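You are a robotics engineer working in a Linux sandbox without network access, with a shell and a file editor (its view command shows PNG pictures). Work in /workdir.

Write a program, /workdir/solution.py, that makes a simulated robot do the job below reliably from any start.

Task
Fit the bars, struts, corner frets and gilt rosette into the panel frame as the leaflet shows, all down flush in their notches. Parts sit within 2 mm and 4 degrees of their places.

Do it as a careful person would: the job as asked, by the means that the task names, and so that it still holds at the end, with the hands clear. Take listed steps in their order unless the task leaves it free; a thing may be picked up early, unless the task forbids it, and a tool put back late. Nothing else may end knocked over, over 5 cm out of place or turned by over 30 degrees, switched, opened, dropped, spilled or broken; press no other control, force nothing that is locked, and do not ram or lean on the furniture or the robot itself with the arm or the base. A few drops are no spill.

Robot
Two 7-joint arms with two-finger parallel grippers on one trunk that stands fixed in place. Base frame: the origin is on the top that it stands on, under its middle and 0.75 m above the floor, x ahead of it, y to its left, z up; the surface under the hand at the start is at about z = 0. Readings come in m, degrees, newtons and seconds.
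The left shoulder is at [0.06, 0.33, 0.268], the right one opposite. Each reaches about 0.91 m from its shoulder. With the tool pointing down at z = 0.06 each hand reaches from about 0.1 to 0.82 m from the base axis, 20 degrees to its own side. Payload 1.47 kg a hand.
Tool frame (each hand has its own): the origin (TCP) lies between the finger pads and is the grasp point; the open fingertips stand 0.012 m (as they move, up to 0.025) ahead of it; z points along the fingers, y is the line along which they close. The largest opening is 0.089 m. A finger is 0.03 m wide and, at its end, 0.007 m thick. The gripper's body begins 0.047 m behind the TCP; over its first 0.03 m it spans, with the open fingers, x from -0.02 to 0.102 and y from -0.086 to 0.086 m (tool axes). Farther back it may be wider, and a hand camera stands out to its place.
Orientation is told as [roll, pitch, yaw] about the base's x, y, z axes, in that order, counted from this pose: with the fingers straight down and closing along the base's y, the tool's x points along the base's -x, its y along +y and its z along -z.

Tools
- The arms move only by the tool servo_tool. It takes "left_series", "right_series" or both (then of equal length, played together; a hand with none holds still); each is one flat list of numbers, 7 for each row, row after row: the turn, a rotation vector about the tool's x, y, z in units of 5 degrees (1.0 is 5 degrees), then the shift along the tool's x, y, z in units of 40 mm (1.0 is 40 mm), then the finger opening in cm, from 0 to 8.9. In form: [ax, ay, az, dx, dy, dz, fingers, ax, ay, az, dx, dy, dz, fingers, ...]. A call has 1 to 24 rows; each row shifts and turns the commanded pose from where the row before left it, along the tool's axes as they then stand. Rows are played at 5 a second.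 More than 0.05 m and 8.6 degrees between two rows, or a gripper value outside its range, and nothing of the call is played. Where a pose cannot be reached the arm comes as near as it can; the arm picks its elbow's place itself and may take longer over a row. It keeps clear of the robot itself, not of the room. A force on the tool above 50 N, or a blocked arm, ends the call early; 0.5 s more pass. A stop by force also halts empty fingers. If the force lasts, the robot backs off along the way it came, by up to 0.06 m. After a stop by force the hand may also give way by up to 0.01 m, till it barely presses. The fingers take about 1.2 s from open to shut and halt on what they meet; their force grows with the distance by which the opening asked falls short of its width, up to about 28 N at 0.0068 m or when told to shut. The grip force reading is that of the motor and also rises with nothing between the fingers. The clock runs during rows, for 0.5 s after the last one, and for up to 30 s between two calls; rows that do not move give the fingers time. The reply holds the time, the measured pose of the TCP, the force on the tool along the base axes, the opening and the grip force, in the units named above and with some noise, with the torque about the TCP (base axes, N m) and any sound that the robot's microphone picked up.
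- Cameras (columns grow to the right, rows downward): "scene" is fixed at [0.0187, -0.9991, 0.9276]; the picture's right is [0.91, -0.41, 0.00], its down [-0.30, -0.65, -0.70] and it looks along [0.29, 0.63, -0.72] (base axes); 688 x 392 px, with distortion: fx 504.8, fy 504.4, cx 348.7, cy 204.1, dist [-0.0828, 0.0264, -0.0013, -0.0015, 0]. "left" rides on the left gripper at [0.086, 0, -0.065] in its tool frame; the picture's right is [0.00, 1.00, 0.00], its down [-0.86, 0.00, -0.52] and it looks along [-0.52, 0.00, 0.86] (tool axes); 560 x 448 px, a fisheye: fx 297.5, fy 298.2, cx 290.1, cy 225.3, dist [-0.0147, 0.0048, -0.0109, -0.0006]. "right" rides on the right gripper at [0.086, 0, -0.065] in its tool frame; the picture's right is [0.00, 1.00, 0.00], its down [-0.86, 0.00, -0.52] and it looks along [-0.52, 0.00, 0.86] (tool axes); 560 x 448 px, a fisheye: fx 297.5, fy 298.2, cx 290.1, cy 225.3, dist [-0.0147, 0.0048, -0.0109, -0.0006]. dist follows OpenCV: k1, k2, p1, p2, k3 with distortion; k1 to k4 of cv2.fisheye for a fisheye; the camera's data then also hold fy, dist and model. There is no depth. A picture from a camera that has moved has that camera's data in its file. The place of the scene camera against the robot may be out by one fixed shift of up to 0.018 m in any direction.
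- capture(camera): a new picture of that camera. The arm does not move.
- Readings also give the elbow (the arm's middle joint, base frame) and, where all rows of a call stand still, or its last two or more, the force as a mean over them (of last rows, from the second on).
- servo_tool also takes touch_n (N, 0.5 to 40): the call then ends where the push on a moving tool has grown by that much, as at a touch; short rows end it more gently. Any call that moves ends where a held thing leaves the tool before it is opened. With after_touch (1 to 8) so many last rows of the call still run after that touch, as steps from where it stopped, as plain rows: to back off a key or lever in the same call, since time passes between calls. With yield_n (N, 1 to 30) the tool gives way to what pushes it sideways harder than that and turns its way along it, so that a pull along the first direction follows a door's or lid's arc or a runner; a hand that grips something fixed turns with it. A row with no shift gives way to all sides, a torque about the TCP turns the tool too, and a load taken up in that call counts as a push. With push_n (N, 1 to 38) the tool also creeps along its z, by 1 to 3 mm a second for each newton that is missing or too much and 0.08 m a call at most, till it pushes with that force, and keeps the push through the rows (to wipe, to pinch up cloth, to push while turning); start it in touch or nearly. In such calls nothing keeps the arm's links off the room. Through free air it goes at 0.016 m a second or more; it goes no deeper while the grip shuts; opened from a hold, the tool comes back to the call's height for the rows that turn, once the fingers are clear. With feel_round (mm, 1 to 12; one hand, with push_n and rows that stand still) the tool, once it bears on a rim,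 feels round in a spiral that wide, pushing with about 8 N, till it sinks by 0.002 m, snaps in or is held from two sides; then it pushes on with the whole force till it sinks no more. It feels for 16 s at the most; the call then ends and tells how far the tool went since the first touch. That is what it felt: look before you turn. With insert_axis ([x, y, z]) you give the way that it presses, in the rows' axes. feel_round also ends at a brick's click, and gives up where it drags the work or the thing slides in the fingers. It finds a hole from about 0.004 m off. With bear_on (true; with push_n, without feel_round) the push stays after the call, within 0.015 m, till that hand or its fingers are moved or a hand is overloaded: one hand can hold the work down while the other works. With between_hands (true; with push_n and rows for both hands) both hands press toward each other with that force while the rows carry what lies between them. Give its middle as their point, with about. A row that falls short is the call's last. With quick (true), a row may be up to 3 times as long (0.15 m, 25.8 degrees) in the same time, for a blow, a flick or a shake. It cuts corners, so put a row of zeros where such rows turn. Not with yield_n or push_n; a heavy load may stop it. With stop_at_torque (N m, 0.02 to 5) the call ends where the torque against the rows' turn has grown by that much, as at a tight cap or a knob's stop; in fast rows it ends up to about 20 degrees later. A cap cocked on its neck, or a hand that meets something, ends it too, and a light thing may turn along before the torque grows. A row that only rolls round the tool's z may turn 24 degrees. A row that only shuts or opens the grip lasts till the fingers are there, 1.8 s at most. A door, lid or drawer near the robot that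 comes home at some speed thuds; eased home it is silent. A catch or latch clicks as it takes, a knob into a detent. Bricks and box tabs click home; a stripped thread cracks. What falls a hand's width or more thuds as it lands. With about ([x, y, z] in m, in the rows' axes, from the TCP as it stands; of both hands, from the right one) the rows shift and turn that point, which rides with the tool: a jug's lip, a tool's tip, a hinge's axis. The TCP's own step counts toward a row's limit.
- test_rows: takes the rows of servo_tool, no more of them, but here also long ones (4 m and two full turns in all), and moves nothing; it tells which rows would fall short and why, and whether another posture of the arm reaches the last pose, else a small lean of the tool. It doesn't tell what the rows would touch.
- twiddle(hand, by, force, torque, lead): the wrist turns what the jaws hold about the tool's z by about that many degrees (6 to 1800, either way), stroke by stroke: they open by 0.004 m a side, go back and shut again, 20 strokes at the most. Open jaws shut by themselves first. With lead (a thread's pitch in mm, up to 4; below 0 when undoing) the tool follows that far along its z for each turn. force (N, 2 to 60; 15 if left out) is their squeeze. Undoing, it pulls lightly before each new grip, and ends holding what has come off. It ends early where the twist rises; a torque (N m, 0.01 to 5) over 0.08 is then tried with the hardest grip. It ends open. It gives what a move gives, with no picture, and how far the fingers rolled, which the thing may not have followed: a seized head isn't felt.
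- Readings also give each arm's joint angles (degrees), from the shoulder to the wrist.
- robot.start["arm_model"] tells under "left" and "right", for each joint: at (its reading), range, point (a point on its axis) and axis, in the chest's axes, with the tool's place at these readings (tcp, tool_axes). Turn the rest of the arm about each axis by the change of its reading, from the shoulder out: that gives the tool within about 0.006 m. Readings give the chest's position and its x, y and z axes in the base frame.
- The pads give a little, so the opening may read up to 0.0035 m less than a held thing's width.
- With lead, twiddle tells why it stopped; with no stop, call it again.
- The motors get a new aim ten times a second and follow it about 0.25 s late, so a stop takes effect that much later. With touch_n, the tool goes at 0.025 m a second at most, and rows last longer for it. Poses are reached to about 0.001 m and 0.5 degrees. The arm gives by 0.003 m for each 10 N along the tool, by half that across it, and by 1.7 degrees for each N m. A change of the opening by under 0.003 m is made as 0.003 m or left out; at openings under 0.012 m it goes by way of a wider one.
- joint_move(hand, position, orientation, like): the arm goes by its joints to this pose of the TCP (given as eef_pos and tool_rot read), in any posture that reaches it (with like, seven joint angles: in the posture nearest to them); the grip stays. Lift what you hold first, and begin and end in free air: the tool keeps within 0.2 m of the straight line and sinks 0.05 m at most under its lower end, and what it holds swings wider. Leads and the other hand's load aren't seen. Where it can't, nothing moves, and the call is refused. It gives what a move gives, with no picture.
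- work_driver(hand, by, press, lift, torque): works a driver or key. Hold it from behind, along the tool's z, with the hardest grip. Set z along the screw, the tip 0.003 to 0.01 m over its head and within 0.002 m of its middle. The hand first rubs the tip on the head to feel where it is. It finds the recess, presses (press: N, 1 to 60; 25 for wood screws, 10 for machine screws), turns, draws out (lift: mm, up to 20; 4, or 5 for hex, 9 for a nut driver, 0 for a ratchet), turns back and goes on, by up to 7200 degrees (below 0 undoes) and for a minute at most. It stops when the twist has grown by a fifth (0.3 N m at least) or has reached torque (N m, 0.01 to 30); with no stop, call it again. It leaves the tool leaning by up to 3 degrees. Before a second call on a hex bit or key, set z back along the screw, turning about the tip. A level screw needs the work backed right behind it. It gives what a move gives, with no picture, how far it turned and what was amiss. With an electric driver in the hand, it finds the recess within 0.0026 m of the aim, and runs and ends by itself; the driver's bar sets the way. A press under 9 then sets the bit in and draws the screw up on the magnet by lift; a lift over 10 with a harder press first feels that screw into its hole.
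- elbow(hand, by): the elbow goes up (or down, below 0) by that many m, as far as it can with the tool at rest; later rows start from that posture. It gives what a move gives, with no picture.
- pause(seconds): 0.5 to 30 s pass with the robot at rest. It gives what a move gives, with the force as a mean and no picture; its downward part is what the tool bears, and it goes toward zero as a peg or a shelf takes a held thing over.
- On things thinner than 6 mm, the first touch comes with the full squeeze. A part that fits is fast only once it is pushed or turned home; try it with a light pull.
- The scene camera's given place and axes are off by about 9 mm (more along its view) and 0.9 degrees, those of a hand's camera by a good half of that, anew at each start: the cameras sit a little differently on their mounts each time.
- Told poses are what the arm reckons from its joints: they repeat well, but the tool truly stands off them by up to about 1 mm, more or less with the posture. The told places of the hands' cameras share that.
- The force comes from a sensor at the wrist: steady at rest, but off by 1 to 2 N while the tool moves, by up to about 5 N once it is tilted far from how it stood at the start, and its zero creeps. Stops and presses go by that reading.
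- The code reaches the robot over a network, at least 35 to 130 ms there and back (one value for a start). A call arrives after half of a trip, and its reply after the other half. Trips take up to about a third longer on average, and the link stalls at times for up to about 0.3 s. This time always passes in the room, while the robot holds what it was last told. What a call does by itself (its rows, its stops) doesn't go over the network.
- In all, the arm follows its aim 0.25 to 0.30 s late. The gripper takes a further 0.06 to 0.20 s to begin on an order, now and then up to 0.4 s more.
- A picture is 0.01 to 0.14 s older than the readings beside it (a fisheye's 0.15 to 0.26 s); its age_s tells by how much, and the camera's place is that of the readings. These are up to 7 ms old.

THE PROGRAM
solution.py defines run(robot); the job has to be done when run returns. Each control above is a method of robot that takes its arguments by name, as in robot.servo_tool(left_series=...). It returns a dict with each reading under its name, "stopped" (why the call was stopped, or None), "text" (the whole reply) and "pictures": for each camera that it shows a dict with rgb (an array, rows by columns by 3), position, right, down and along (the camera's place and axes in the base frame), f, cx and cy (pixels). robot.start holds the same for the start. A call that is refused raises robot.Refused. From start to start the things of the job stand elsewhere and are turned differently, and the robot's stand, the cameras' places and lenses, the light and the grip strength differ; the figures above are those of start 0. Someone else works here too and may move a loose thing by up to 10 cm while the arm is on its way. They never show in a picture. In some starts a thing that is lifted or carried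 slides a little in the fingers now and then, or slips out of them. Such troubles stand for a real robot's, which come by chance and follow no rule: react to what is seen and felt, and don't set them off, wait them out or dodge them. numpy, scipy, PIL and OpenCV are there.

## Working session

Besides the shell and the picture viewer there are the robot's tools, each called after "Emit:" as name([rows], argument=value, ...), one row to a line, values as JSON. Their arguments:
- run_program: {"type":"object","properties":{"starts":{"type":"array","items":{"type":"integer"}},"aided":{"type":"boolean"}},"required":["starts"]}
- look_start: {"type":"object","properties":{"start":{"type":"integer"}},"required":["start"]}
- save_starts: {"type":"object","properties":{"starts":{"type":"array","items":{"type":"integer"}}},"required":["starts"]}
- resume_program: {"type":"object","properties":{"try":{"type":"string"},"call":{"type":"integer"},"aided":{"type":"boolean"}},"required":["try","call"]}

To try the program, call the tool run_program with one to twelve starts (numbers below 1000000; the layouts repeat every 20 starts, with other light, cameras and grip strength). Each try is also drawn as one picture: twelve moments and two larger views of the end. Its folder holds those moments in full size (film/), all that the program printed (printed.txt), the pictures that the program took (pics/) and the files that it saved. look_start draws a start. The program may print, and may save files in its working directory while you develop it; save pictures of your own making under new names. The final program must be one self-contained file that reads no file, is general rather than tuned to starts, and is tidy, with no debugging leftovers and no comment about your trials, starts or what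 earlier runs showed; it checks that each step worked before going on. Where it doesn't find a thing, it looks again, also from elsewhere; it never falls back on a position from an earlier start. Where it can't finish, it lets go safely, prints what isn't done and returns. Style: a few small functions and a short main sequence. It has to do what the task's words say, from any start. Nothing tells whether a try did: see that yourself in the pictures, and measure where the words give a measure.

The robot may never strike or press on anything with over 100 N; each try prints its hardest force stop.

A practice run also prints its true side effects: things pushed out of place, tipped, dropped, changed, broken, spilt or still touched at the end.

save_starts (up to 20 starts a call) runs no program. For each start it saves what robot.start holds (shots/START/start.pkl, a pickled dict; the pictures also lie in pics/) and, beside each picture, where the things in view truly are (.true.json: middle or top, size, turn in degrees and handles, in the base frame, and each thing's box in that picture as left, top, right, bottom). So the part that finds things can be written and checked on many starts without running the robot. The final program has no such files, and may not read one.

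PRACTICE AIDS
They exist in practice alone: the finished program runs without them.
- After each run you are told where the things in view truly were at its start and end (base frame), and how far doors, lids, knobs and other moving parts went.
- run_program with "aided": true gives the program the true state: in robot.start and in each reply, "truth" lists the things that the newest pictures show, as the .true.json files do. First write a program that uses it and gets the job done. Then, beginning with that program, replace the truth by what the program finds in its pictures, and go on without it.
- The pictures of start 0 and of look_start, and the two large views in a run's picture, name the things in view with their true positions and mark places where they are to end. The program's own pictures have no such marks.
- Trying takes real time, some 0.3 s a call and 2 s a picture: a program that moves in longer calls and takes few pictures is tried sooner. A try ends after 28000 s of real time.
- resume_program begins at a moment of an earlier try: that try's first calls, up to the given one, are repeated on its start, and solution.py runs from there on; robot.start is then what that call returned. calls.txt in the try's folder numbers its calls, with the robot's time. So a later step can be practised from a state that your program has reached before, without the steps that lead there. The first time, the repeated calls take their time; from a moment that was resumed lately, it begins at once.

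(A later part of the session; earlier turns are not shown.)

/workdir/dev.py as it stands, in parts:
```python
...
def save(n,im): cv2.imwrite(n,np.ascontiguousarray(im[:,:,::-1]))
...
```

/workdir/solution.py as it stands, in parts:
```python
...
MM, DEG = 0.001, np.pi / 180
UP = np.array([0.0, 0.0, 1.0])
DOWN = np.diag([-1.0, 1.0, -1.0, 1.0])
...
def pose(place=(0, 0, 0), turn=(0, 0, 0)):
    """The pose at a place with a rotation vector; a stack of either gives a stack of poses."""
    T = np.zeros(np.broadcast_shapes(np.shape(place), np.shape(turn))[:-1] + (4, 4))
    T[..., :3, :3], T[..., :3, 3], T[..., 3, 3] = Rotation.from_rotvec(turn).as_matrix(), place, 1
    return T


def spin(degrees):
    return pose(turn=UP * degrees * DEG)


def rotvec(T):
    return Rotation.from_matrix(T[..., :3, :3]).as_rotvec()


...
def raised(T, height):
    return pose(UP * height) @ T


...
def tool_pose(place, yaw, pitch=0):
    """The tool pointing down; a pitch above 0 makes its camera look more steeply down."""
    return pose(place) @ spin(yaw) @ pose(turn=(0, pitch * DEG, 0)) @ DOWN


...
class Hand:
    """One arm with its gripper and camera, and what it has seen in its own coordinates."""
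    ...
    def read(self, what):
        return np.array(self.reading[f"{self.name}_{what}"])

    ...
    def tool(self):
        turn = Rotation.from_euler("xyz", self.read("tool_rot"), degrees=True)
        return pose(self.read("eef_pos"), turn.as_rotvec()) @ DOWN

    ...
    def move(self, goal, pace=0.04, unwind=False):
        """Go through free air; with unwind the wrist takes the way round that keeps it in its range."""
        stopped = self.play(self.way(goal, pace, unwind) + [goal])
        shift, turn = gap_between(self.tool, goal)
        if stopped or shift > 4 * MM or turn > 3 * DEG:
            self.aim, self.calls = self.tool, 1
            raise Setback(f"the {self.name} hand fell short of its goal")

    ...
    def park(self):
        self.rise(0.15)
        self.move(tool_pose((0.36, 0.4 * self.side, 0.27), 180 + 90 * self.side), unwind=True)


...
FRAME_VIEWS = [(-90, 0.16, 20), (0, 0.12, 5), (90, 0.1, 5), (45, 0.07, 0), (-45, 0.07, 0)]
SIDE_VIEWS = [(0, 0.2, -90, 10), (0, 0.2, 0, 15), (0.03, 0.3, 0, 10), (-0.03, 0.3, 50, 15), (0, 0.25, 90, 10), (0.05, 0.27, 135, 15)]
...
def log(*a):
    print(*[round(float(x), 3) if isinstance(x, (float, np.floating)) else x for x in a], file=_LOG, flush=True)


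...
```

```bash
cd /workdir; grep -n -A14 "fret SHIFT" runs/013_start60/log.txt | cut -c1-260; grep -n -A14 "rosette seat" runs/013_start60/log.txt | cut -c1-260 | head -40; cat runs/013_start60/printed.txt; head -5 runs/013_start60/calls.txt
```

```text
388:===== corner fret SHIFT cost 5.012 width 0.012 open 0.024 lift 0.0 tips [ 0.   22.15 -1.86] [ 0.   -0.21 -0.98] at [ 203.97 -288.44   21.  ] [-0. -0.  1.] t 427.9
389-   play 21 {} [ 229.8 -266.9  107.8] err [ 0.09 -0.02 -0.14] [-0.02 -0.28 -0.01] F [-0.3 -0.2 -0.1] [ 0.03 -0.07  0.02] 0.0241 436.7  
390-pick corner fret moved [ 0.14  0.3  -0.  ] [-0.    0.   -0.29] 0.673 101 [(0.69, 50), (0.66, 51)]
391-   shot 65 pick
392-   play 2 {} [ 229.1 -266.6   73.4] err [-0.86  0.11  0.46] [-0.14  0.01  0.05] F [-0.2 -0.4  0.1] [ 0.06 -0.06  0.01] 0.0241 438.3  
393-   play 8 {'touch_n': 5} [ 226.  -269.3   51.4] err [0.85 1.39 7.8 ] [-0.06  0.08  0.03] F [-0.3 -0.5  0.1] [ 0.07 -0.07  0.01] 0.0241 440.9  
394-   play 1 {} [ 226.  -269.3   51.4] err [0.68 1.11 6.24] [-0.13 -0.    0.05] F [-0.5 -0.6  0.1] [ 0.06 -0.09  0.01] 0.0119 442.3  
395-   play 3 {} [ 226.3 -269.5   99.9] err [0.86 0.73 5.42] [-0.11 -0.    0.04] F [-0.4 -0.3 -0.2] [ 0.05 -0.09  0.01] 0.0119 443.5  
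396-SETBACK the right hand fell short of its goal 443.5
397-   play 1 {} [ 226.3 -269.6   99.8] err [ 0.  -0.1 -0.1] [ 0. -0.  0.] F [-0.5 -0.5 -0.2] [ 0.07 -0.09  0.01] 0.0119 444.3  
398-   play 2 {} [ 226.3 -269.5   94.1] err [ 0.    0.05 -0.3 ] [-0.  0.  0.] F [-0.4 -0.5  0.1] [ 0.07 -0.09  0.01] 0.0119 445.4  
399-   play 6 {} [ 350.9 -277.9   93.8] err [-0.02 -0.1  -0.6 ] [ 0.08  0.05 -0.03] F [-0.4 -0.5 -0.1] [ 0.06 -0.09  0.01] 0.0119 447.4  
400-   play 13 {'touch_n': 4} [ 350.8 -278.1   51.1] err [-0.12 -0.3   5.7 ] [0.03 0.14 0.07] F [-0.5 -0.3  0.7] [ 0.08 -0.09  0.01] 0.0119 450.6 stopped in row 13 (right hand): the force on the tool changed by as much as was asked; the 
401-set down [-0.18 -0.31 -0.25]
402-   play 1 {} [ 350.8 -278.2   51. ] err [ 0.  -0.1 -0.1] [-0.  0.  0.] F [-0.5 -0.4  0. ] [ 0.06 -0.09  0.01] 0.0187 451.6  
555:===== rosette seat cost 10.01 width 0.037 open 0.049 lift 0.0 tips [ 0.42  0.   13.04] [ 0.21  0.   -0.98] at [ 202.97 -436.91   21.  ] [0. 0. 1.] t 630.0
556-   play 24 {} [ 213.  -434.8  120.3] err [-0.69  0.49 -1.71] [ 0.21 -0.07  0.1 ] F [-0.4 -0.4 -0.1] [ 0.05 -0.08  0.  ] 0.0493 638.5  
557-pick rosette moved [-0.93 -0.31 -0.  ] [0.  0.  0.1] 0.718 127 [(0.66, 70), (0.79, 57)]
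558-   shot 99 pick
559-   play 2 {} [ 212.2 -435.4   86.6] err [-0.56  0.19 -0.41] [0.19 0.03 0.1 ] F [-0.4 -0.5  0.1] [ 0.07 -0.09  0.  ] 0.0493 640.2  
560-   play 8 {'touch_n': 5} [ 208.  -435.9   64.5] err [1.4  0.63 6.84] [ 0.21 -0.07 -0.  ] F [-0.4 -0.5  0. ] [ 0.07 -0.09 -0.01] 0.0493 642.8  
561-   play 1 {} [ 209.7 -436.5   69.5] err [ 2.82 -0.1  10.47] [ 0.15 -0.56 -0.08] F [ 1.6  0.2 15.9] [ 0.11 -0.26  0.02] 0.0 644.4  
562-   play 1 {} [ 209.9 -437.    69.1] err [ 3.02 -0.6  10.07] [ 0.16 -0.66 -0.08] F [-0.4 -0.5 -0.1] [ 0.07 -0.09 -0.01] 0.0482 646.4  
563-SETBACK the fingers missed the rosette 646.4
564-   play 6 {} [ 208.2 -435.6  148. ] err [0.82 0.9  4.22] [-0.15  0.01 -0.03] F [-0.3 -0.6 -0.2] [ 0.07 -0.06 -0.01] 0.0482 648.2  
565-SETBACK the right hand fell short of its goal 648.2
566-   play 17 {} [400.2  -0.5 279.9] err [ 0.2 -0.5 -0.1] [ 0.1   0.09 -0.05] F [-0.2 -0.4  0. ] [ 0.06 -0.06  0.04] 0.0886 652.2  
567-   play 24 {} [348.1 -90.4 200.6] err [-0.76 -0.12 -0.77] [ 0.14 -0.1   0.13] F [-0.5 -0.4  0.2] [ 0.05 -0.08  0.  ] 0.0886 657.7  
568-   play 6 {} [ 338.  -109.2  184.8] err [-0.19 -0.16 -0.2 ] [ 0.   -0.    0.07] F [-0.6 -0.6  0. ] [ 0.07 -0.09 -0.02] 0.0886 659.5  
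569-   play 15 {} [303.1 -73.9 145.1] err [-0.13  0.1   0.1 ] [ 0.1   0.1  -0.02] F [-0.4 -0.8  0.3] [ 0.12 -0.06  0.03] 0.0886 663.2  
--
606:===== rosette seat cost 8.628 width 0.037 open 0.049 lift 0.0 tips [ 0.42  0.   13.04] [ 0.21  0.   -0.98] at [ 202.11 -435.58   21.  ] [0. 0. 1.] t 689.6
607-   play 21 {} [ 212.5 -433.   122.2] err [-0.33  0.93  0.19] [-0.07 -0.21  0.14] F [-0.5 -0.5  0. ] [ 0.07 -0.1   0.  ] 0.0482 696.9  
608-pick rosette moved [-1.01 -0.68 -0.  ] [ 0.    0.   -0.04] 0.721 132 [(0.68, 70), (0.77, 62)]
609-   shot 112 pick
610-   play 2 {} [ 211.  -433.7   87.7] err [-0.82  0.91  0.69] [0.08 0.11 0.04] F [-0.4 -0.5  0. ] [ 0.07 -0.09 -0.01] 0.0482 698.0  
611-   play 8 {'touch_n': 5} [ 207.4 -434.4   68.5] err [ 1.75  1.16 10.84] [ 0.1   0.01 -0.06] F [-0.5 -0.7  0. ] [ 0.1  -0.11 -0.01] 0.0482 700.5  
612-   play 1 {} [ 207.8 -434.8   70. ] err [ 1.86  0.56 10.53] [-0.   -0.1  -0.03] F [-0.3 -0.7  4.9] [ 0.11 -0.15  0.  ] 0.0 702.3  
613-   play 1 {} [ 208.  -434.7   69.9] err [ 2.06  0.66 10.43] [ 0.1  -0.09  0.05] F [-0.5 -0.5 -0.1] [ 0.07 -0.1  -0.01] 0.0493 704.4  
614-SETBACK the fingers missed the rosette 704.4
615-   play 6 {} [ 208.  -434.3  151.6] err [1.71 0.95 7.83] [ 0.08 -0.07  0.04] F [-0.6 -0.6  0. ] [ 0.08 -0.11 -0.02] 0.0493 706.2  
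616-SETBACK the right hand fell short of its goal 706.2
617-   play 17 {} [401.   -0.2 278.9] err [ 1.  -0.2 -1.1] [-0.1   0.44 -0.04] F [ 0.  -0.6  0. ] [ 0.09 -0.05  0.03] 0.0889 710.1  
618-   play 24 {} [349.1 -91.5 200.4] err [ 0.64 -0.53 -0.88] [ 0.07 -0.07 -0.27] F [ 0.1 -0.5  0.5] [0.05 0.   0.02] 0.0889 715.8  
619-   play 6 {} [ 338.4 -109.9  184. ] err [ 0.78  0.   -1.  ] [ 0.    0.   -0.21] F [-0.3 -0.3  0.3] [ 0.02 -0.06 -0.01] 0.0889 717.6  
620-   play 15 {} [303.  -75.5 144.1] err [ 0.33 -0.65 -0.9 ] [-0.1   0.   -0.32] F [-0.2 -0.2  0.3] [ 0.04 -0.04  0.02] 0.0889 721.3  
--
657:===== rosette seat cost 8.904 width 0.037 open 0.049 lift 0.0 tips [ 0.    0.42 13.04] [ 0.    0.21 -0.98] at [ 202.22 -435.44   21.  ] [-0.  0.  1.] t 747.9
658-   play 21 {} [ 213.6 -434.5  121.8] err [ 0.66 -0.67 -0.21] [-0.02  0.1   0.12] F [-0.3 -0.8  0.2] [ 0.12 -0.09 -0.01] 0.049 754.9  
659-pick rosette moved [-1.3 -0.1 -0. ] [ 0.   -0.    0.07] 0.747 126 [(0.79, 56), (0.71, 70)]
660-   shot 125 pick
661-   play 2 {} [ 211.8 -434.2   87.4] err [ 0.16 -0.28  0.39] [-0.    0.    0.25] F [-0.4 -0.6  0.1] [ 0.09 -0.09 -0.01] 0.049 756.4  
662-   play 8 {'touch_n': 5} [ 207.9 -435.1   68. ] err [ 2.43 -0.24 10.34] [-0.1  -0.01  0.17] F [-0.5 -0.5  0. ] [ 0.08 -0.11  0.  ] 0.049 758.9  
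663-   play 1 {} [ 207.9 -435.1   70. ] err [ 2.02 -0.2  10.61] [-0.07 -0.11  0.14] F [-1.8 -0.4  8.1] [ 0.09 -0.15  0.  ] 0.0 760.7  
664-   play 1 {} [ 207.8 -435.2   69.7] err [ 1.92 -0.3  10.31] [-0.08 -0.01  0.14] F [-0.5 -0.4  0.1] [ 0.06 -0.11  0.  ] 0.049 762.5  
Looking again: the left hand finds no strut to take.
Looking again: the right hand fell short of its goal.
Looking again: the fingers met something.
Looking again: the fingers missed the rosette.
Looking again: the right hand fell short of its goal.
Looking again: the fingers missed the rosette.
Looking again: the right hand fell short of its goal.
Looking again: the fingers missed the rosette.
Looking again: the right hand fell short of its goal.
Not fitted: rosette
1 3.2 s servo_tool
2 8.6 s servo_tool
3 12.2 s servo_tool
4 12.3 s capture
5 19.2 s servo_tool
```

View /workdir/runs/013_start60/film/08_403s.png

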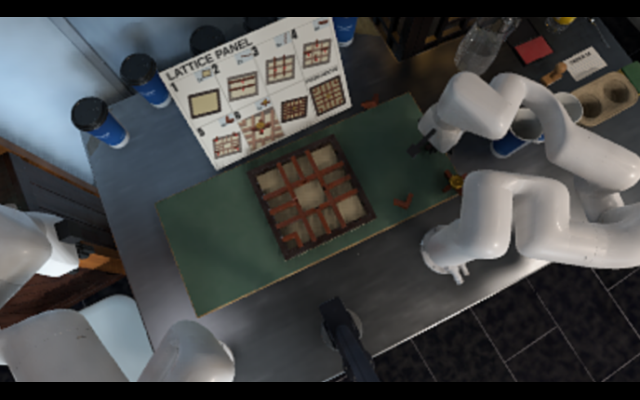

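```bash
cd /workdir; python3 -c "
from PIL import Image
import glob
fs=sorted(glob.glob('runs/013_start60/film/*.png'))[6:]+sorted(glob.glob('runs/013_start72/film/*.png'))[6:]
W,H=640,400
im=Image.new('RGB',(W*3,H*4))
for i,f in enumerate(fs): im.paste(Image.open(f).resize((W,H)),(i%3*W,i//3*H))
im.resize((1600,1333)).save('v/t.png')
print(fs)
"
```

```text
['runs/013_start60/film/06_230s.png', 'runs/013_start60/film/07_322s.png', 'runs/013_start60/film/08_403s.png', 'runs/013_start60/film/09_509s.png', 'runs/013_start60/film/10_710s.png', 'runs/013_start60/film/11_769s.png', 'runs/013_start72/film/06_208s.png', 'runs/013_start72/film/07_271s.png', 'runs/013_start72/film/08_338s.png', 'runs/013_start72/film/09_475s.png', 'runs/013_start72/film/10_591s.png', 'runs/013_start72/film/11_705s.png']
```

View /workdir/v/t.png

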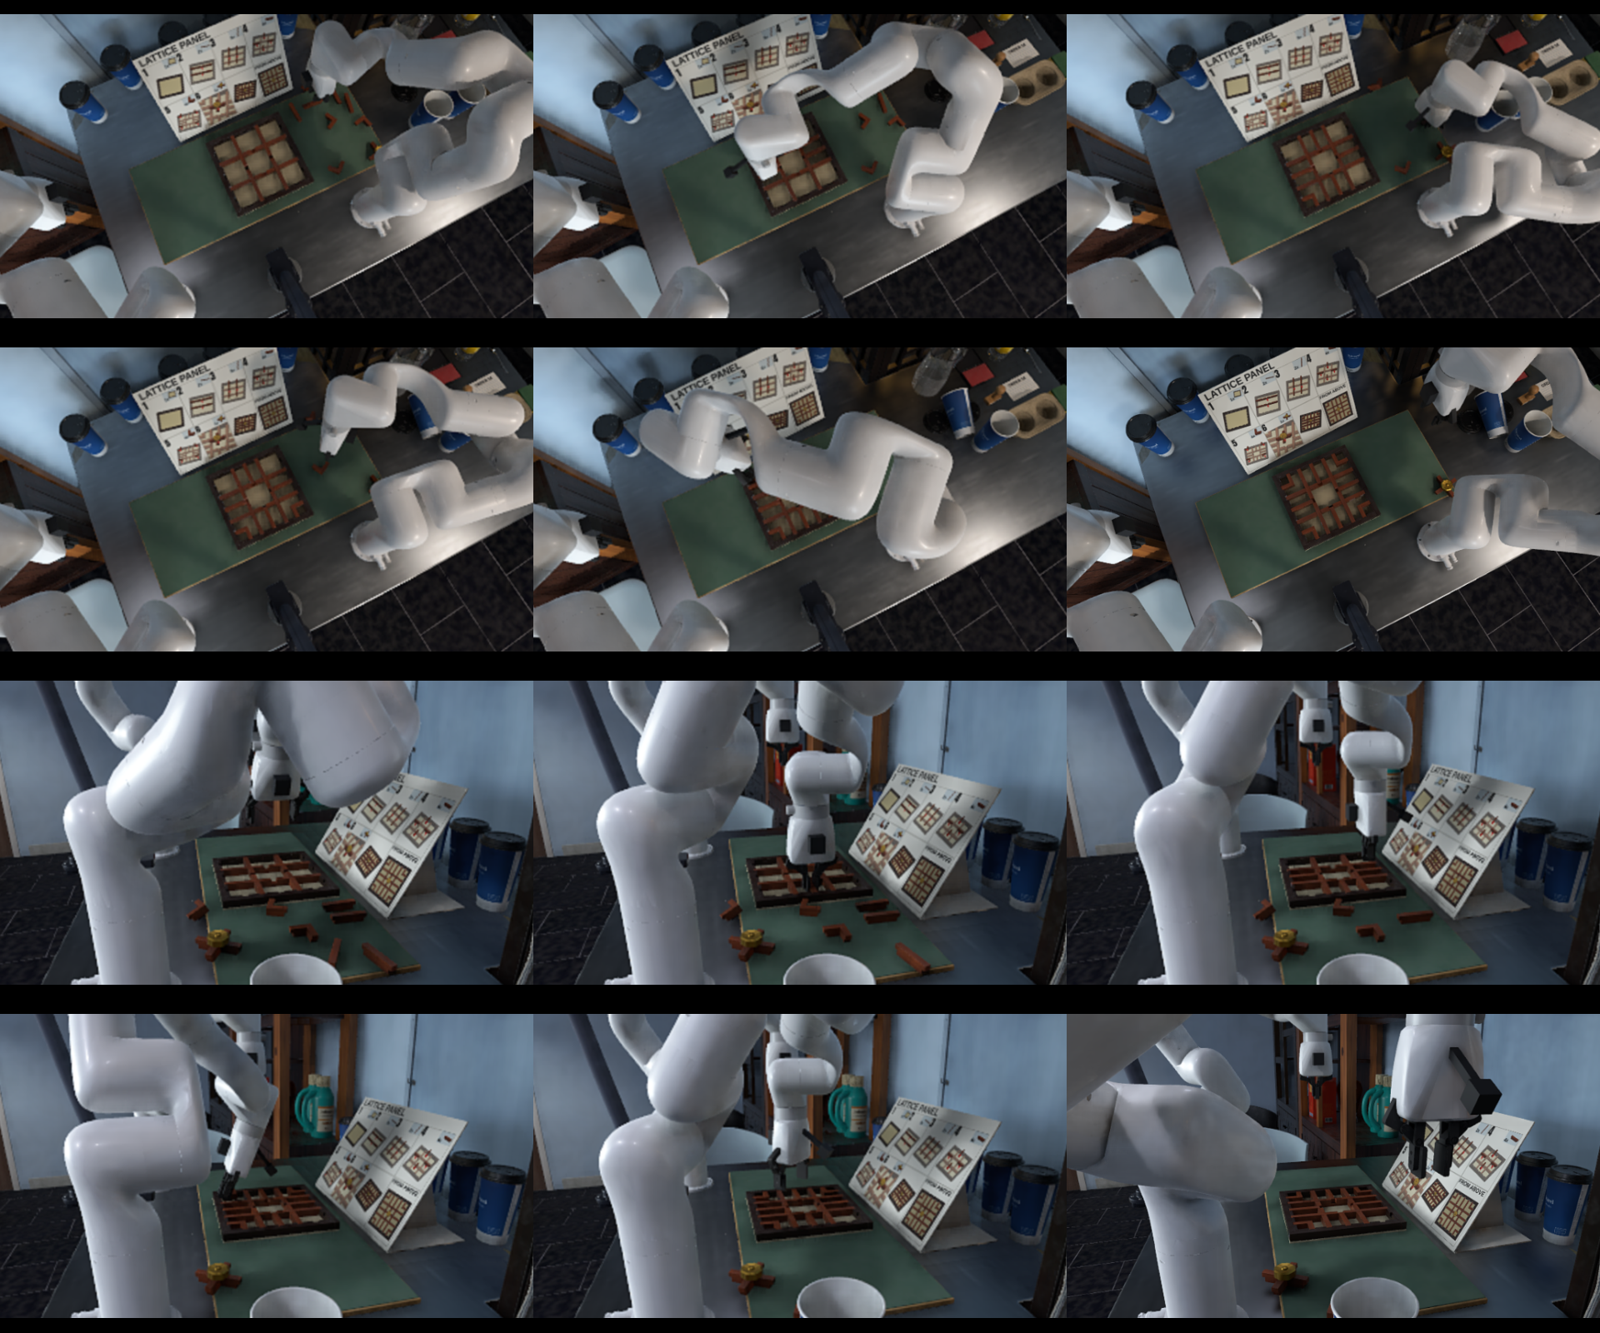

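```bash
cd /workdir; cat > src/exp5.py <<'EOF'


def state(hand, tag):
    log(tag, 'tcp', hand.tool[:3, 3] * 1e3, 'q', hand.read('joint angles'), 'elbow', hand.read('elbow') * 1e3, 't', hand.reading['clock'])


def test(hand, goals):
    rows, at = [], hand.aim
    for after in goals:
        step, at = inv(at) @ after, after
        rows += [*(rotvec(step) / (5 * DEG)), *(step[:3, 3] / 0.04), 2.4]
    try:
        r = hand.robot.test_rows(**{f"{hand.name}_series": [float(x) for x in rows]})
        return r
    except hand.robot.Refused as e:
        return {'text': 'REFUSED ' + str(e)}


def up(hand, by=0.3):
    try:
        hand.reading = hand.robot.elbow(hand=hand.name, by=by)
        log('   elbow text:', hand.reading['text'].replace('\n', ' | ')[:300])
    except hand.robot.Refused as e:
        log('   elbow refused', e)
    state(hand, '   after elbow')


def go(hand, goal, tag):
    try:
        hand.move(goal, unwind=True)
    except Setback as e:
        log('   short', hand.reading['text'].replace('\n', ' | ')[:300])
    state(hand, tag)


def run(robot):
    hand = Hand(robot, 'right')
    state(hand, 'start')
    hand.park()
    state(hand, 'park')
    up(hand)
    F = pose((0.37, -0.07, 0.025))
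    go(hand, tool_pose((0.4, 0, 0.28), 90, 28), 'overview')
    for yaw, height, pitch in FRAME_VIEWS:
        go(hand, F @ spin(180 + hand.side * yaw) @ tool_pose((0.035, 0, height), 0, pitch), f'frame {yaw}')
    for x, y, yaw, pitch in SIDE_VIEWS:
        go(hand, F @ tool_pose((x, y * hand.side, 0.17), 180 + yaw * hand.side, pitch), f'side {yaw}')
    up(hand)
    go(hand, tool_pose((0.33, -0.33, 0.14), 180), 'front')
    up(hand)
    r = test(hand, [tool_pose((0.26, -0.33, 0.14), 180), tool_pose((0.26, -0.33, 0.05), 180)])
    log(list(r.keys()), r['text'])
    for az in (0, -35, 25):
        for yaw in (180, 90, 270):
            for rad in (0.25, 0.23, 0.215, 0.2, 0.18, 0.16):
                p = (0.06 + rad * np.cos(az * DEG), -0.33 + rad * np.sin(az * DEG))
                r = test(hand, [tool_pose((*p, 0.14), yaw + az)] + [tool_pose((*p, z), yaw + az) for z in (0.1, 0.08, 0.07, 0.06, 0.05, 0.04)])
                log('test', az, yaw, rad, r['text'].replace('\n', ' | ')[:420])
    for rad in (0.25, 0.23, 0.215, 0.2, 0.18):
        for z in (0.14, 0.1, 0.075):
            go(hand, tool_pose((0.06 + rad, -0.33, z), 180), f'rad {rad} z {z}')
        go(hand, tool_pose((0.06 + rad, -0.33, 0.14), 180), 'back')
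    go(hand, tool_pose((0.36, -0.33, 0.14), 180), 'out')
    up(hand)
EOF
cat src/[a-y]_*.py src/z_debug.txt src/exp5.py > solution.py; python3 -c "import ast;ast.parse(open('solution.py').read())"
```

```text
(no output)
```

Emit:
run_program(starts=[5])

```text
start 5: the program ran to its end; ended at 77 s after 96 calls; force stops 0; side effects: none; picture: runs/014_start5/film.png
truly, at the start (base frame, m): notched bar middle [0.398, 0.209, 0.021], turned 0.0 degrees; notched bar middle [0.398, 0.309, 0.021], turned 1.0 degrees; bridging bar middle [0.388, 0.259, 0.021], turned -1.0 degrees; bridging bar middle [0.408, 0.359, 0.021], turned 0.0 degrees; short strut middle [0.493, -0.156, 0.021], turned 2.0 degrees; short strut middle [0.465, -0.282, 0.021], turned -7.0 degrees; short strut middle [0.493, -0.256, 0.021], turned 2.0 degrees; short strut middle [0.46, -0.342, 0.021], turned -103.0 degrees; corner fret middle [0.312, -0.149, 0.021], turned 57.0 degrees; corner fret middle [0.388, -0.246, 0.021], turned 180.0 degrees; corner fret middle [0.37, -0.344, 0.021], turned -160.0 degrees; corner fret middle [0.238, -0.223, 0.021], turned -127.0 degrees; gilt rosette middle [0.256, -0.332, 0.028], turned 165.0 degrees; panel frame middle [0.388, 0.024, 0.023], turned -90.0 degrees; green work board middle [0.388, 0.024, 0.006], turned -90.0 degrees; lattice panel leaflet middle [0.672, -0.005, 0.133], turned -90.0 degrees
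truly, at the end (base frame, m): notched bar middle [0.398, 0.209, 0.021], turned 0.0 degrees; notched bar middle [0.398, 0.309, 0.021], turned 1.0 degrees; bridging bar middle [0.388, 0.259, 0.021], turned -1.0 degrees; bridging bar middle [0.408, 0.359, 0.021], turned 0.0 degrees; short strut middle [0.493, -0.156, 0.021], turned 2.0 degrees; short strut middle [0.465, -0.282, 0.021], turned -7.0 degrees; short strut middle [0.493, -0.256, 0.021], turned 2.0 degrees; short strut middle [0.46, -0.342, 0.021], turned -103.0 degrees; corner fret middle [0.312, -0.149, 0.021], turned 57.0 degrees; corner fret middle [0.388, -0.246, 0.021], turned 180.0 degrees; corner fret middle [0.37, -0.344, 0.021], turned -160.0 degrees; corner fret middle [0.238, -0.223, 0.021], turned -127.0 degrees; gilt rosette middle [0.256, -0.332, 0.028], turned 165.0 degrees; paper cup middle [0.29, -0.52, 0.075], turned -105.0 degrees; sip flap middle [0.388, -0.538, 0.018], turned to 0.0 degrees (shut 0.0, open 184.0); cup lid middle [0.415, -0.545, 0.009], turned -105.0 degrees
truly, parts that move: sip flap turns from 0 (shut) to 184 (open) degrees: 0 at the start, 0 to 0 on the way, 0 at the end
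```

```bash
cd /workdir; grep -v "   play" runs/014_start5/log.txt | cut -c1-470 | awk 'NR<=46 || NR>=76'
```

```text
start tcp [ 415.8 -203.   252.1] q [  79.2  -31.4  -50.3  130.6  -24.8   72.3 -138.6] elbow [  76.1 -459.1  535.9] t 0.0
park tcp [ 360.3 -400.5  268.8] q [  1.5 -34.4 -12.  140.4  -6.7  73.5  83.6] elbow [ -63.  -343.9  538.9] t 8.1
   elbow text: clock: 9.0 | left_eef_pos: [0.3791, 0.0972, 0.3399] | left_tool_rot: [0.0, 0.0, -0.1] | left_ft_force: [0.1, 0.0, 0.1] | left_ft_torque: [-0.01, 0.02, 0.0] | left_finger_gap: 0.0888 | left_finger_force: 0.0 | left_joint angles: [49.0, -16.6, -10.9, 115.3, -3.1, 81.0, -141.1] | left_elbow: [0.0449, 0
   after elbow tcp [ 360.3 -400.4  268.9] q [  1.5 -34.4 -12.  140.4  -6.7  73.5  83.5] elbow [ -63.  -343.9  538.9] t 9.0
   short clock: 11.4 | left_eef_pos: [0.3799, 0.0992, 0.3393] | left_tool_rot: [-0.3, 0.1, 0.2] | left_ft_force: [-0.5, 4.3, -0.7] | left_ft_torque: [-0.29, -0.05, 0.01] | left_finger_gap: 0.0884 | left_finger_force: 0.0 | left_joint angles: [48.8, -16.8, -11.1, 115.5, -3.0, 80.9, -141.2] | left_elbow: [0.04
overview tcp [391.7 -78.9 276.4] q [ 14.3   0.7  31.8 107.7 -15.4  88.2 138.9] elbow [ 100.1 -291.   560.1] t 11.4
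frame -90 tcp [ 370.1 -105.6  185.4] q [ 32.4 -20.1  -3.9 148.   22.6  44.5 -76.7] elbow [  18.  -360.8  561. ] t 18.3
frame 0 tcp [335.3 -70.8 145.5] q [ 15.9 -15.   29.1 146.4   4.9  43.3  40.7] elbow [  23.1 -314.   563. ] t 21.9
   short clock: 24.9 | left_eef_pos: [0.3791, 0.0973, 0.3399] | left_tool_rot: [0.0, 0.0, -0.1] | left_ft_force: [0.2, 0.3, -0.1] | left_ft_torque: [-0.03, 0.04, 0.0] | left_finger_gap: 0.0888 | left_finger_force: 0.0 | left_joint angles: [48.9, -16.6, -10.9, 115.3, -3.1, 81.0, -141.1] | left_elbow: [0.045, 
frame 90 tcp [364.7 -41.1 128.6] q [  7.5   0.6  37.6 133.6  -5.3  48.7 123.5] elbow [ 100.  -292.1  561. ] t 24.9
frame 45 tcp [345.2 -45.4  94.6] q [  7.8   0.2  37.2 141.3  -0.3  38.7  90.3] elbow [  97.9 -293.   561. ] t 26.6
frame -45 tcp [344.8 -95.5  94.3] q [ 10.9  -6.9  29.  148.4   5.5  37.5  -9.6] elbow [  66. -303.  564.] t 29.8
side -90 tcp [ 369.6 -271.2  194.6] q [ 10.  -29.6  -5.2 150.7   8.8  58.3 -89.1] elbow [ -36.9 -352.   548.8] t 31.9
side 0 tcp [ 369.8 -270.8  194.3] q [ -9.4 -44.2  22.5 161.6  18.1  46.5  -1.7] elbow [-103.9 -282.1  512. ] t 35.5
side 0 tcp [ 399.7 -370.7  194.8] q [-18.8 -31.2  10.9 153.6  10.   47.6 -15.2] elbow [ -38.9 -286.1  545.1] t 37.0
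side 50 tcp [ 339.6 -370.   195. ] q [-28.8 -52.2  27.9 163.4  14.7  54.3  33.9] elbow [-106.  -209.9  484.1] t 39.4
side 90 tcp [ 369.8 -319.6  195.3] q [-42.6 -42.3  46.2 148.9  21.2  64.   75.6] elbow [ -40.2 -187.   508.9] t 41.6
side 135 tcp [ 419.8 -340.2  195.3] q [-71.5 -31.4  68.  131.7  17.6  71.6 118.7] elbow [  63.1 -186.1  528. ] t 43.7
   elbow text: clock: 45.2 | left_eef_pos: [0.3792, 0.0973, 0.3398] | left_tool_rot: [0.0, 0.0, -0.1] | left_ft_force: [0.2, 0.1, -0.1] | left_ft_torque: [-0.01, 0.04, 0.0] | left_finger_gap: 0.0888 | left_finger_force: 0.1 | left_joint angles: [48.9, -16.6, -10.9, 115.3, -3.1, 81.0, -141.1] | left_elbow: [0.045, 
   after elbow tcp [ 419.4 -340.4  194.5] q [-32.9 -12.5  35.3 132.4  -3.4  68.7 137.7] elbow [  58.  -293.   563.1] t 45.2
front tcp [ 329.4 -330.   139.8] q [ -3.1 -34.5   3.4 163.    2.2  51.6  -1.9] elbow [ -63.  -320.2  539. ] t 49.7
   elbow text: clock: 50.6 | left_eef_pos: [0.3791, 0.0972, 0.3398] | left_tool_rot: [0.0, 0.0, -0.1] | left_ft_force: [0.1, 0.1, 0.0] | left_ft_torque: [0.0, 0.02, 0.0] | left_finger_gap: 0.0888 | left_finger_force: 0.1 | left_joint angles: [48.9, -16.6, -10.8, 115.3, -3.1, 81.0, -141.1] | left_elbow: [0.045, 0.3
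   after elbow tcp [ 329.6 -330.1  140. ] q [ -3.1 -34.5   3.4 162.9   2.2  51.6  -1.8] elbow [ -62.1 -320.   538.9] t 50.6
['stopped', 'text', 'every row is in reach', 'pictures'] every row is in reach
test 0 180 0.25 every row is in reach
test 0 180 0.23 every row is in reach
test 0 180 0.215 every row is in reach
test 0 180 0.2 every row is in reach
test 0 180 0.18 every row is in reach
test 0 180 0.16 right hand would fall short: row 5, 6, 7 (row 5: joint 2, 4 at its end (1 is at the shoulder); short by 0.008 m and 0.0 degrees; another posture of the arm reaches the last pose)
test 0 90 0.25 every row is in reach
test 0 90 0.23 every row is in reach
test 0 90 0.215 every row is in reach
test 0 90 0.2 every row is in reach
test 0 90 0.18 every row is in reach
test 0 90 0.16 right hand would fall short: row 3, 5, 6, 7 (row 3: the arm would meet the robot's body; short by 0.016 m and 0.0 degrees; no clear posture reaches the last pose from here; it does with the tool turned by [-11.0, 11.0, 0.0] degrees about the base axes)
test 0 270 0.25 every row is in reach
test 0 270 0.23 every row is in reach
test 0 270 0.215 every row is in reach
test 0 270 0.2 every row is in reach
test 0 270 0.18 every row is in reach
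test 0 270 0.16 right hand would fall short: row 3, 4, 5, 6, 7 (row 3: the arm would meet the robot's body; short by 0.016 m and 0.0 degrees; no clear posture reaches the last pose from here; it does with the tool turned by [0.0, 15.0, 0.0] degrees about the base axes)
test -35 180 0.25 every row is in reach
test -35 180 0.23 every row is in reach
test -35 180 0.215 every row is in reach
test -35 180 0.2 every row is in reach
test 25 270 0.2 every row is in reach
test 25 270 0.18 every row is in reach
test 25 270 0.16 right hand would fall short: row 5, 6, 7 (row 5: joint 2, 4 at its end (1 is at the shoulder); short by 0.008 m and 0.0 degrees; no clear posture reaches the last pose from here; it does with the tool turned by [-6.0, 14.0, 0.0] degrees about the base axes)
rad 0.25 z 0.14 tcp [ 309.9 -330.6  139.9] q [ -2.9 -40.    3.2 166.1   2.3  53.9  -1.9] elbow [ -87.9 -319.   525.8] t 54.1
rad 0.25 z 0.1 tcp [ 309.1 -330.   100.9] q [ -2.8 -33.9   3.5 169.9   2.5  44.1  -1.8] elbow [ -60.  -320.9  540. ] t 55.2
rad 0.25 z 0.075 tcp [ 309.6 -330.1   75.4] q [ -2.8 -28.3   3.7 171.6   2.6  36.8  -1.7] elbow [ -32.  -321.9  551. ] t 56.2
back tcp [ 309.7 -330.3  140.2] q [ -2.7 -40.3   2.7 166.3   2.5  53.9  -2.2] elbow [ -89.1 -319.9  526. ] t 57.3
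rad 0.23 z 0.14 tcp [ 290.3 -329.7  139.8] q [ -2.5 -46.3   2.6 169.3   2.6  56.9  -2.2] elbow [-114.8 -320.1  508. ] t 58.3
rad 0.23 z 0.1 tcp [ 289.5 -330.   100.3] q [ -2.4 -40.2   2.8 173.5   2.8  46.7  -2.4] elbow [ -89.  -320.9  525.9] t 59.3
rad 0.23 z 0.075 tcp [ 289.7 -330.3   75.2] q [ -2.3 -34.4   2.9 175.4   3.   39.1  -2.4] elbow [ -61.9 -322.   539.4] t 60.2
back tcp [ 289.6 -329.5  140.1] q [ -2.4 -46.6   2.9 169.4   2.3  57.1  -1.8] elbow [-117.1 -319.8  506.9] t 61.4
rad 0.215 z 0.14 tcp [ 274.8 -329.7  140.2] q [ -2.3 -51.5   2.7 171.5   2.3  59.9  -1.9] elbow [-136.  -319.7  490.9] t 62.4
rad 0.215 z 0.1 tcp [ 274.3 -329.8   99.9] q [ -2.1 -45.4   3.  176.1   2.7  49.4  -1.8] elbow [-112.  -321.1  511. ] t 63.5
rad 0.215 z 0.075 tcp [ 274.9 -330.    75.7] q [ -2.  -39.5   3.1 178.    2.8  41.6  -1.8] elbow [ -86.  -321.9  527.1] t 64.5
back tcp [ 274.7 -330.   139.7] q [ -2.3 -51.5   2.7 171.6   2.3  59.8  -1.4] elbow [-135.9 -320.2  492. ] t 65.7
rad 0.2 z 0.14 tcp [ 260.6 -330.1  139.7] q [ -2.2 -56.5   2.6 173.6   2.3  62.9  -1.4] elbow [-155.2 -318.8  472.8] t 66.6
rad 0.2 z 0.1 tcp [ 260.1 -330.1  100.2] q [ -1.9 -51.1   2.9 178.3   2.7  52.8  -1.3] elbow [-135.1 -321.   492.9] t 67.6
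rad 0.2 z 0.075 tcp [ 260.2 -329.8   75.2] q [ -1.7 -45.3   3.  180.6   2.8  44.7  -1.7] elbow [-110.9 -322.   511. ] t 68.6
back tcp [ 259.9 -330.   139.6] q [ -2.  -56.9   2.4 173.8   2.1  63.2  -1.7] elbow [-157.2 -320.   472. ] t 69.7
rad 0.18 z 0.14 tcp [ 240.4 -330.   140. ] q [ -1.8 -64.8   2.3 176.3   2.1  68.5  -1.7] elbow [-182.8 -319.9  440.1] t 70.7
rad 0.18 z 0.1 tcp [ 240.4 -329.9   99.9] q [-13.7 -62.2  20.3 181.1  20.7  61.1 -14.3] elbow [-164.9 -255.9  447.9] t 72.0
   short clock: 72.8 | left_eef_pos: [0.3791, 0.0973, 0.3399] | left_tool_rot: [0.0, 0.0, -0.1] | left_ft_force: [-0.1, 0.2, -0.1] | left_ft_torque: [-0.02, -0.01, 0.0] | left_finger_gap: 0.0888 | left_finger_force: 0.1 | left_joint angles: [48.9, -16.6, -10.8, 115.3, -3.1, 81.0, -141.1] | left_elbow: [0.045
rad 0.18 z 0.075 tcp [ 240.3 -329.9   98.8] q [-14.7 -62.3  21.8 181.2  22.3  61.2 -15.5] elbow [-163.9 -250.9  447. ] t 72.8
back tcp [ 239.7 -330.   140.6] q [-17.  -66.9  19.  175.5  18.3  71.4 -15. ] elbow [-173.9 -240.9  428.9] t 74.0
out tcp [ 360.1 -329.8  140.4] q [-26.1 -29.7  26.8 157.4  16.6  50.7 -13.2] elbow [ -22.9 -263.2  546.1] t 75.5
   elbow text: clock: 76.6 | left_eef_pos: [0.3791, 0.0973, 0.3398] | left_tool_rot: [0.0, 0.0, -0.1] | left_ft_force: [-0.2, 0.1, -0.3] | left_ft_torque: [0.0, -0.03, 0.01] | left_finger_gap: 0.0888 | left_finger_force: 0.0 | left_joint angles: [48.9, -16.6, -10.8, 115.3, -3.1, 81.0, -141.1] | left_elbow: [0.045,
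   after elbow tcp [ 360.  -329.8  140.2] q [-15.1 -27.8  15.6 157.8   9.3  49.4  -7.4] elbow [ -25. -292.  551.] t 76.6
```

```bash
cd /workdir; python3 - <<'EOF'
s=open('src/exp5.py').read()
s=s[:s.index('def run(robot)')]
s=s.replace("        log('   elbow text:', hand.reading['text'].replace('\\n', ' | ')[:300])\n","")
s=s.replace("log('   short', hand.reading['text'].replace('\\n', ' | ')[:300])","log('   short', [l for l in hand.reading['text'].split('\\n') if not l.startswith(('left_', 'right_', 'chest', 'clock'))])")
s+='''
def run(robot):
    Hand(robot, 'right').park()
    hand = Hand(robot, 'left')
    hand.park()
    up(hand)
    log(hand.reading['text'])
    az = 30
    for rad, lean in ((0.218, 0), (0.207, 0), (0.178, 12), (0.15, 25)):
        p = np.array((0.06 + rad * np.cos(az * DEG), 0.33 + rad * np.sin(az * DEG), 0.045))
        for tw in (0, 70, 140, -70, -140):
            T = pose(p) @ spin(az) @ pose(turn=(0, lean * DEG, 0)) @ spin(180 + tw) @ DOWN
            log('---- rad', rad, 'lean', lean, 'tw', tw, T[:3, 2])
            go(hand, raised(T @ pose(-UP * 0.03), 0.035), 'over')
            up(hand)
            hand.aim, hand.calls = hand.tool, 1
            go(hand, T @ pose(-UP * 0.03), 'near')
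            go(hand, T, 'down')
            go(hand, raised(T, 0.06), 'back')
'''
open('src/exp6.py','w').write(s)
EOF
cat src/[a-y]_*.py src/z_debug.txt src/exp6.py > solution.py; python3 -c "import ast;ast.parse(open('solution.py').read())"
```

```text
(no output)
```

Emit:
run_program(starts=[5])

```text
start 5: the program ran to its end; ended at 175 s after 109 calls; force stops 0; side effects: none; picture: runs/015_start5/film.png
truly, at the start (base frame, m): notched bar middle [0.398, 0.209, 0.021], turned 0.0 degrees; notched bar middle [0.398, 0.309, 0.021], turned 1.0 degrees; bridging bar middle [0.388, 0.259, 0.021], turned -1.0 degrees; bridging bar middle [0.408, 0.359, 0.021], turned 0.0 degrees; short strut middle [0.493, -0.156, 0.021], turned 2.0 degrees; short strut middle [0.465, -0.282, 0.021], turned -7.0 degrees; short strut middle [0.493, -0.256, 0.021], turned 2.0 degrees; short strut middle [0.46, -0.342, 0.021], turned -103.0 degrees; corner fret middle [0.312, -0.149, 0.021], turned 57.0 degrees; corner fret middle [0.388, -0.246, 0.021], turned 180.0 degrees; corner fret middle [0.37, -0.344, 0.021], turned -160.0 degrees; corner fret middle [0.238, -0.223, 0.021], turned -127.0 degrees; gilt rosette middle [0.256, -0.332, 0.028], turned 165.0 degrees; panel frame middle [0.388, 0.024, 0.023], turned -90.0 degrees; green work board middle [0.388, 0.024, 0.006], turned -90.0 degrees; lattice panel leaflet middle [0.672, -0.005, 0.133], turned -90.0 degrees
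truly, at the end (base frame, m): notched bar middle [0.398, 0.209, 0.021], turned 0.0 degrees; notched bar middle [0.398, 0.309, 0.021], turned 1.0 degrees; bridging bar middle [0.388, 0.259, 0.021], turned -1.0 degrees; bridging bar middle [0.408, 0.359, 0.021], turned 0.0 degrees; short strut middle [0.493, -0.156, 0.021], turned 2.0 degrees; short strut middle [0.465, -0.282, 0.021], turned -7.0 degrees; short strut middle [0.493, -0.256, 0.021], turned 2.0 degrees; short strut middle [0.46, -0.342, 0.021], turned -103.0 degrees; corner fret middle [0.312, -0.149, 0.021], turned 57.0 degrees; corner fret middle [0.388, -0.246, 0.021], turned 180.0 degrees; corner fret middle [0.37, -0.344, 0.021], turned -160.0 degrees; corner fret middle [0.238, -0.223, 0.021], turned -127.0 degrees; gilt rosette middle [0.256, -0.332, 0.028], turned 165.0 degrees; paper cup middle [0.29, -0.52, 0.075], turned -105.0 degrees; sip flap middle [0.388, -0.538, 0.018], turned to 0.0 degrees (shut 0.0, open 184.0); cup lid middle [0.415, -0.545, 0.009], turned -105.0 degrees
truly, parts that move: sip flap turns from 0 (shut) to 184 (open) degrees: 0 at the start, 0 to 0 on the way, 0 at the end
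```

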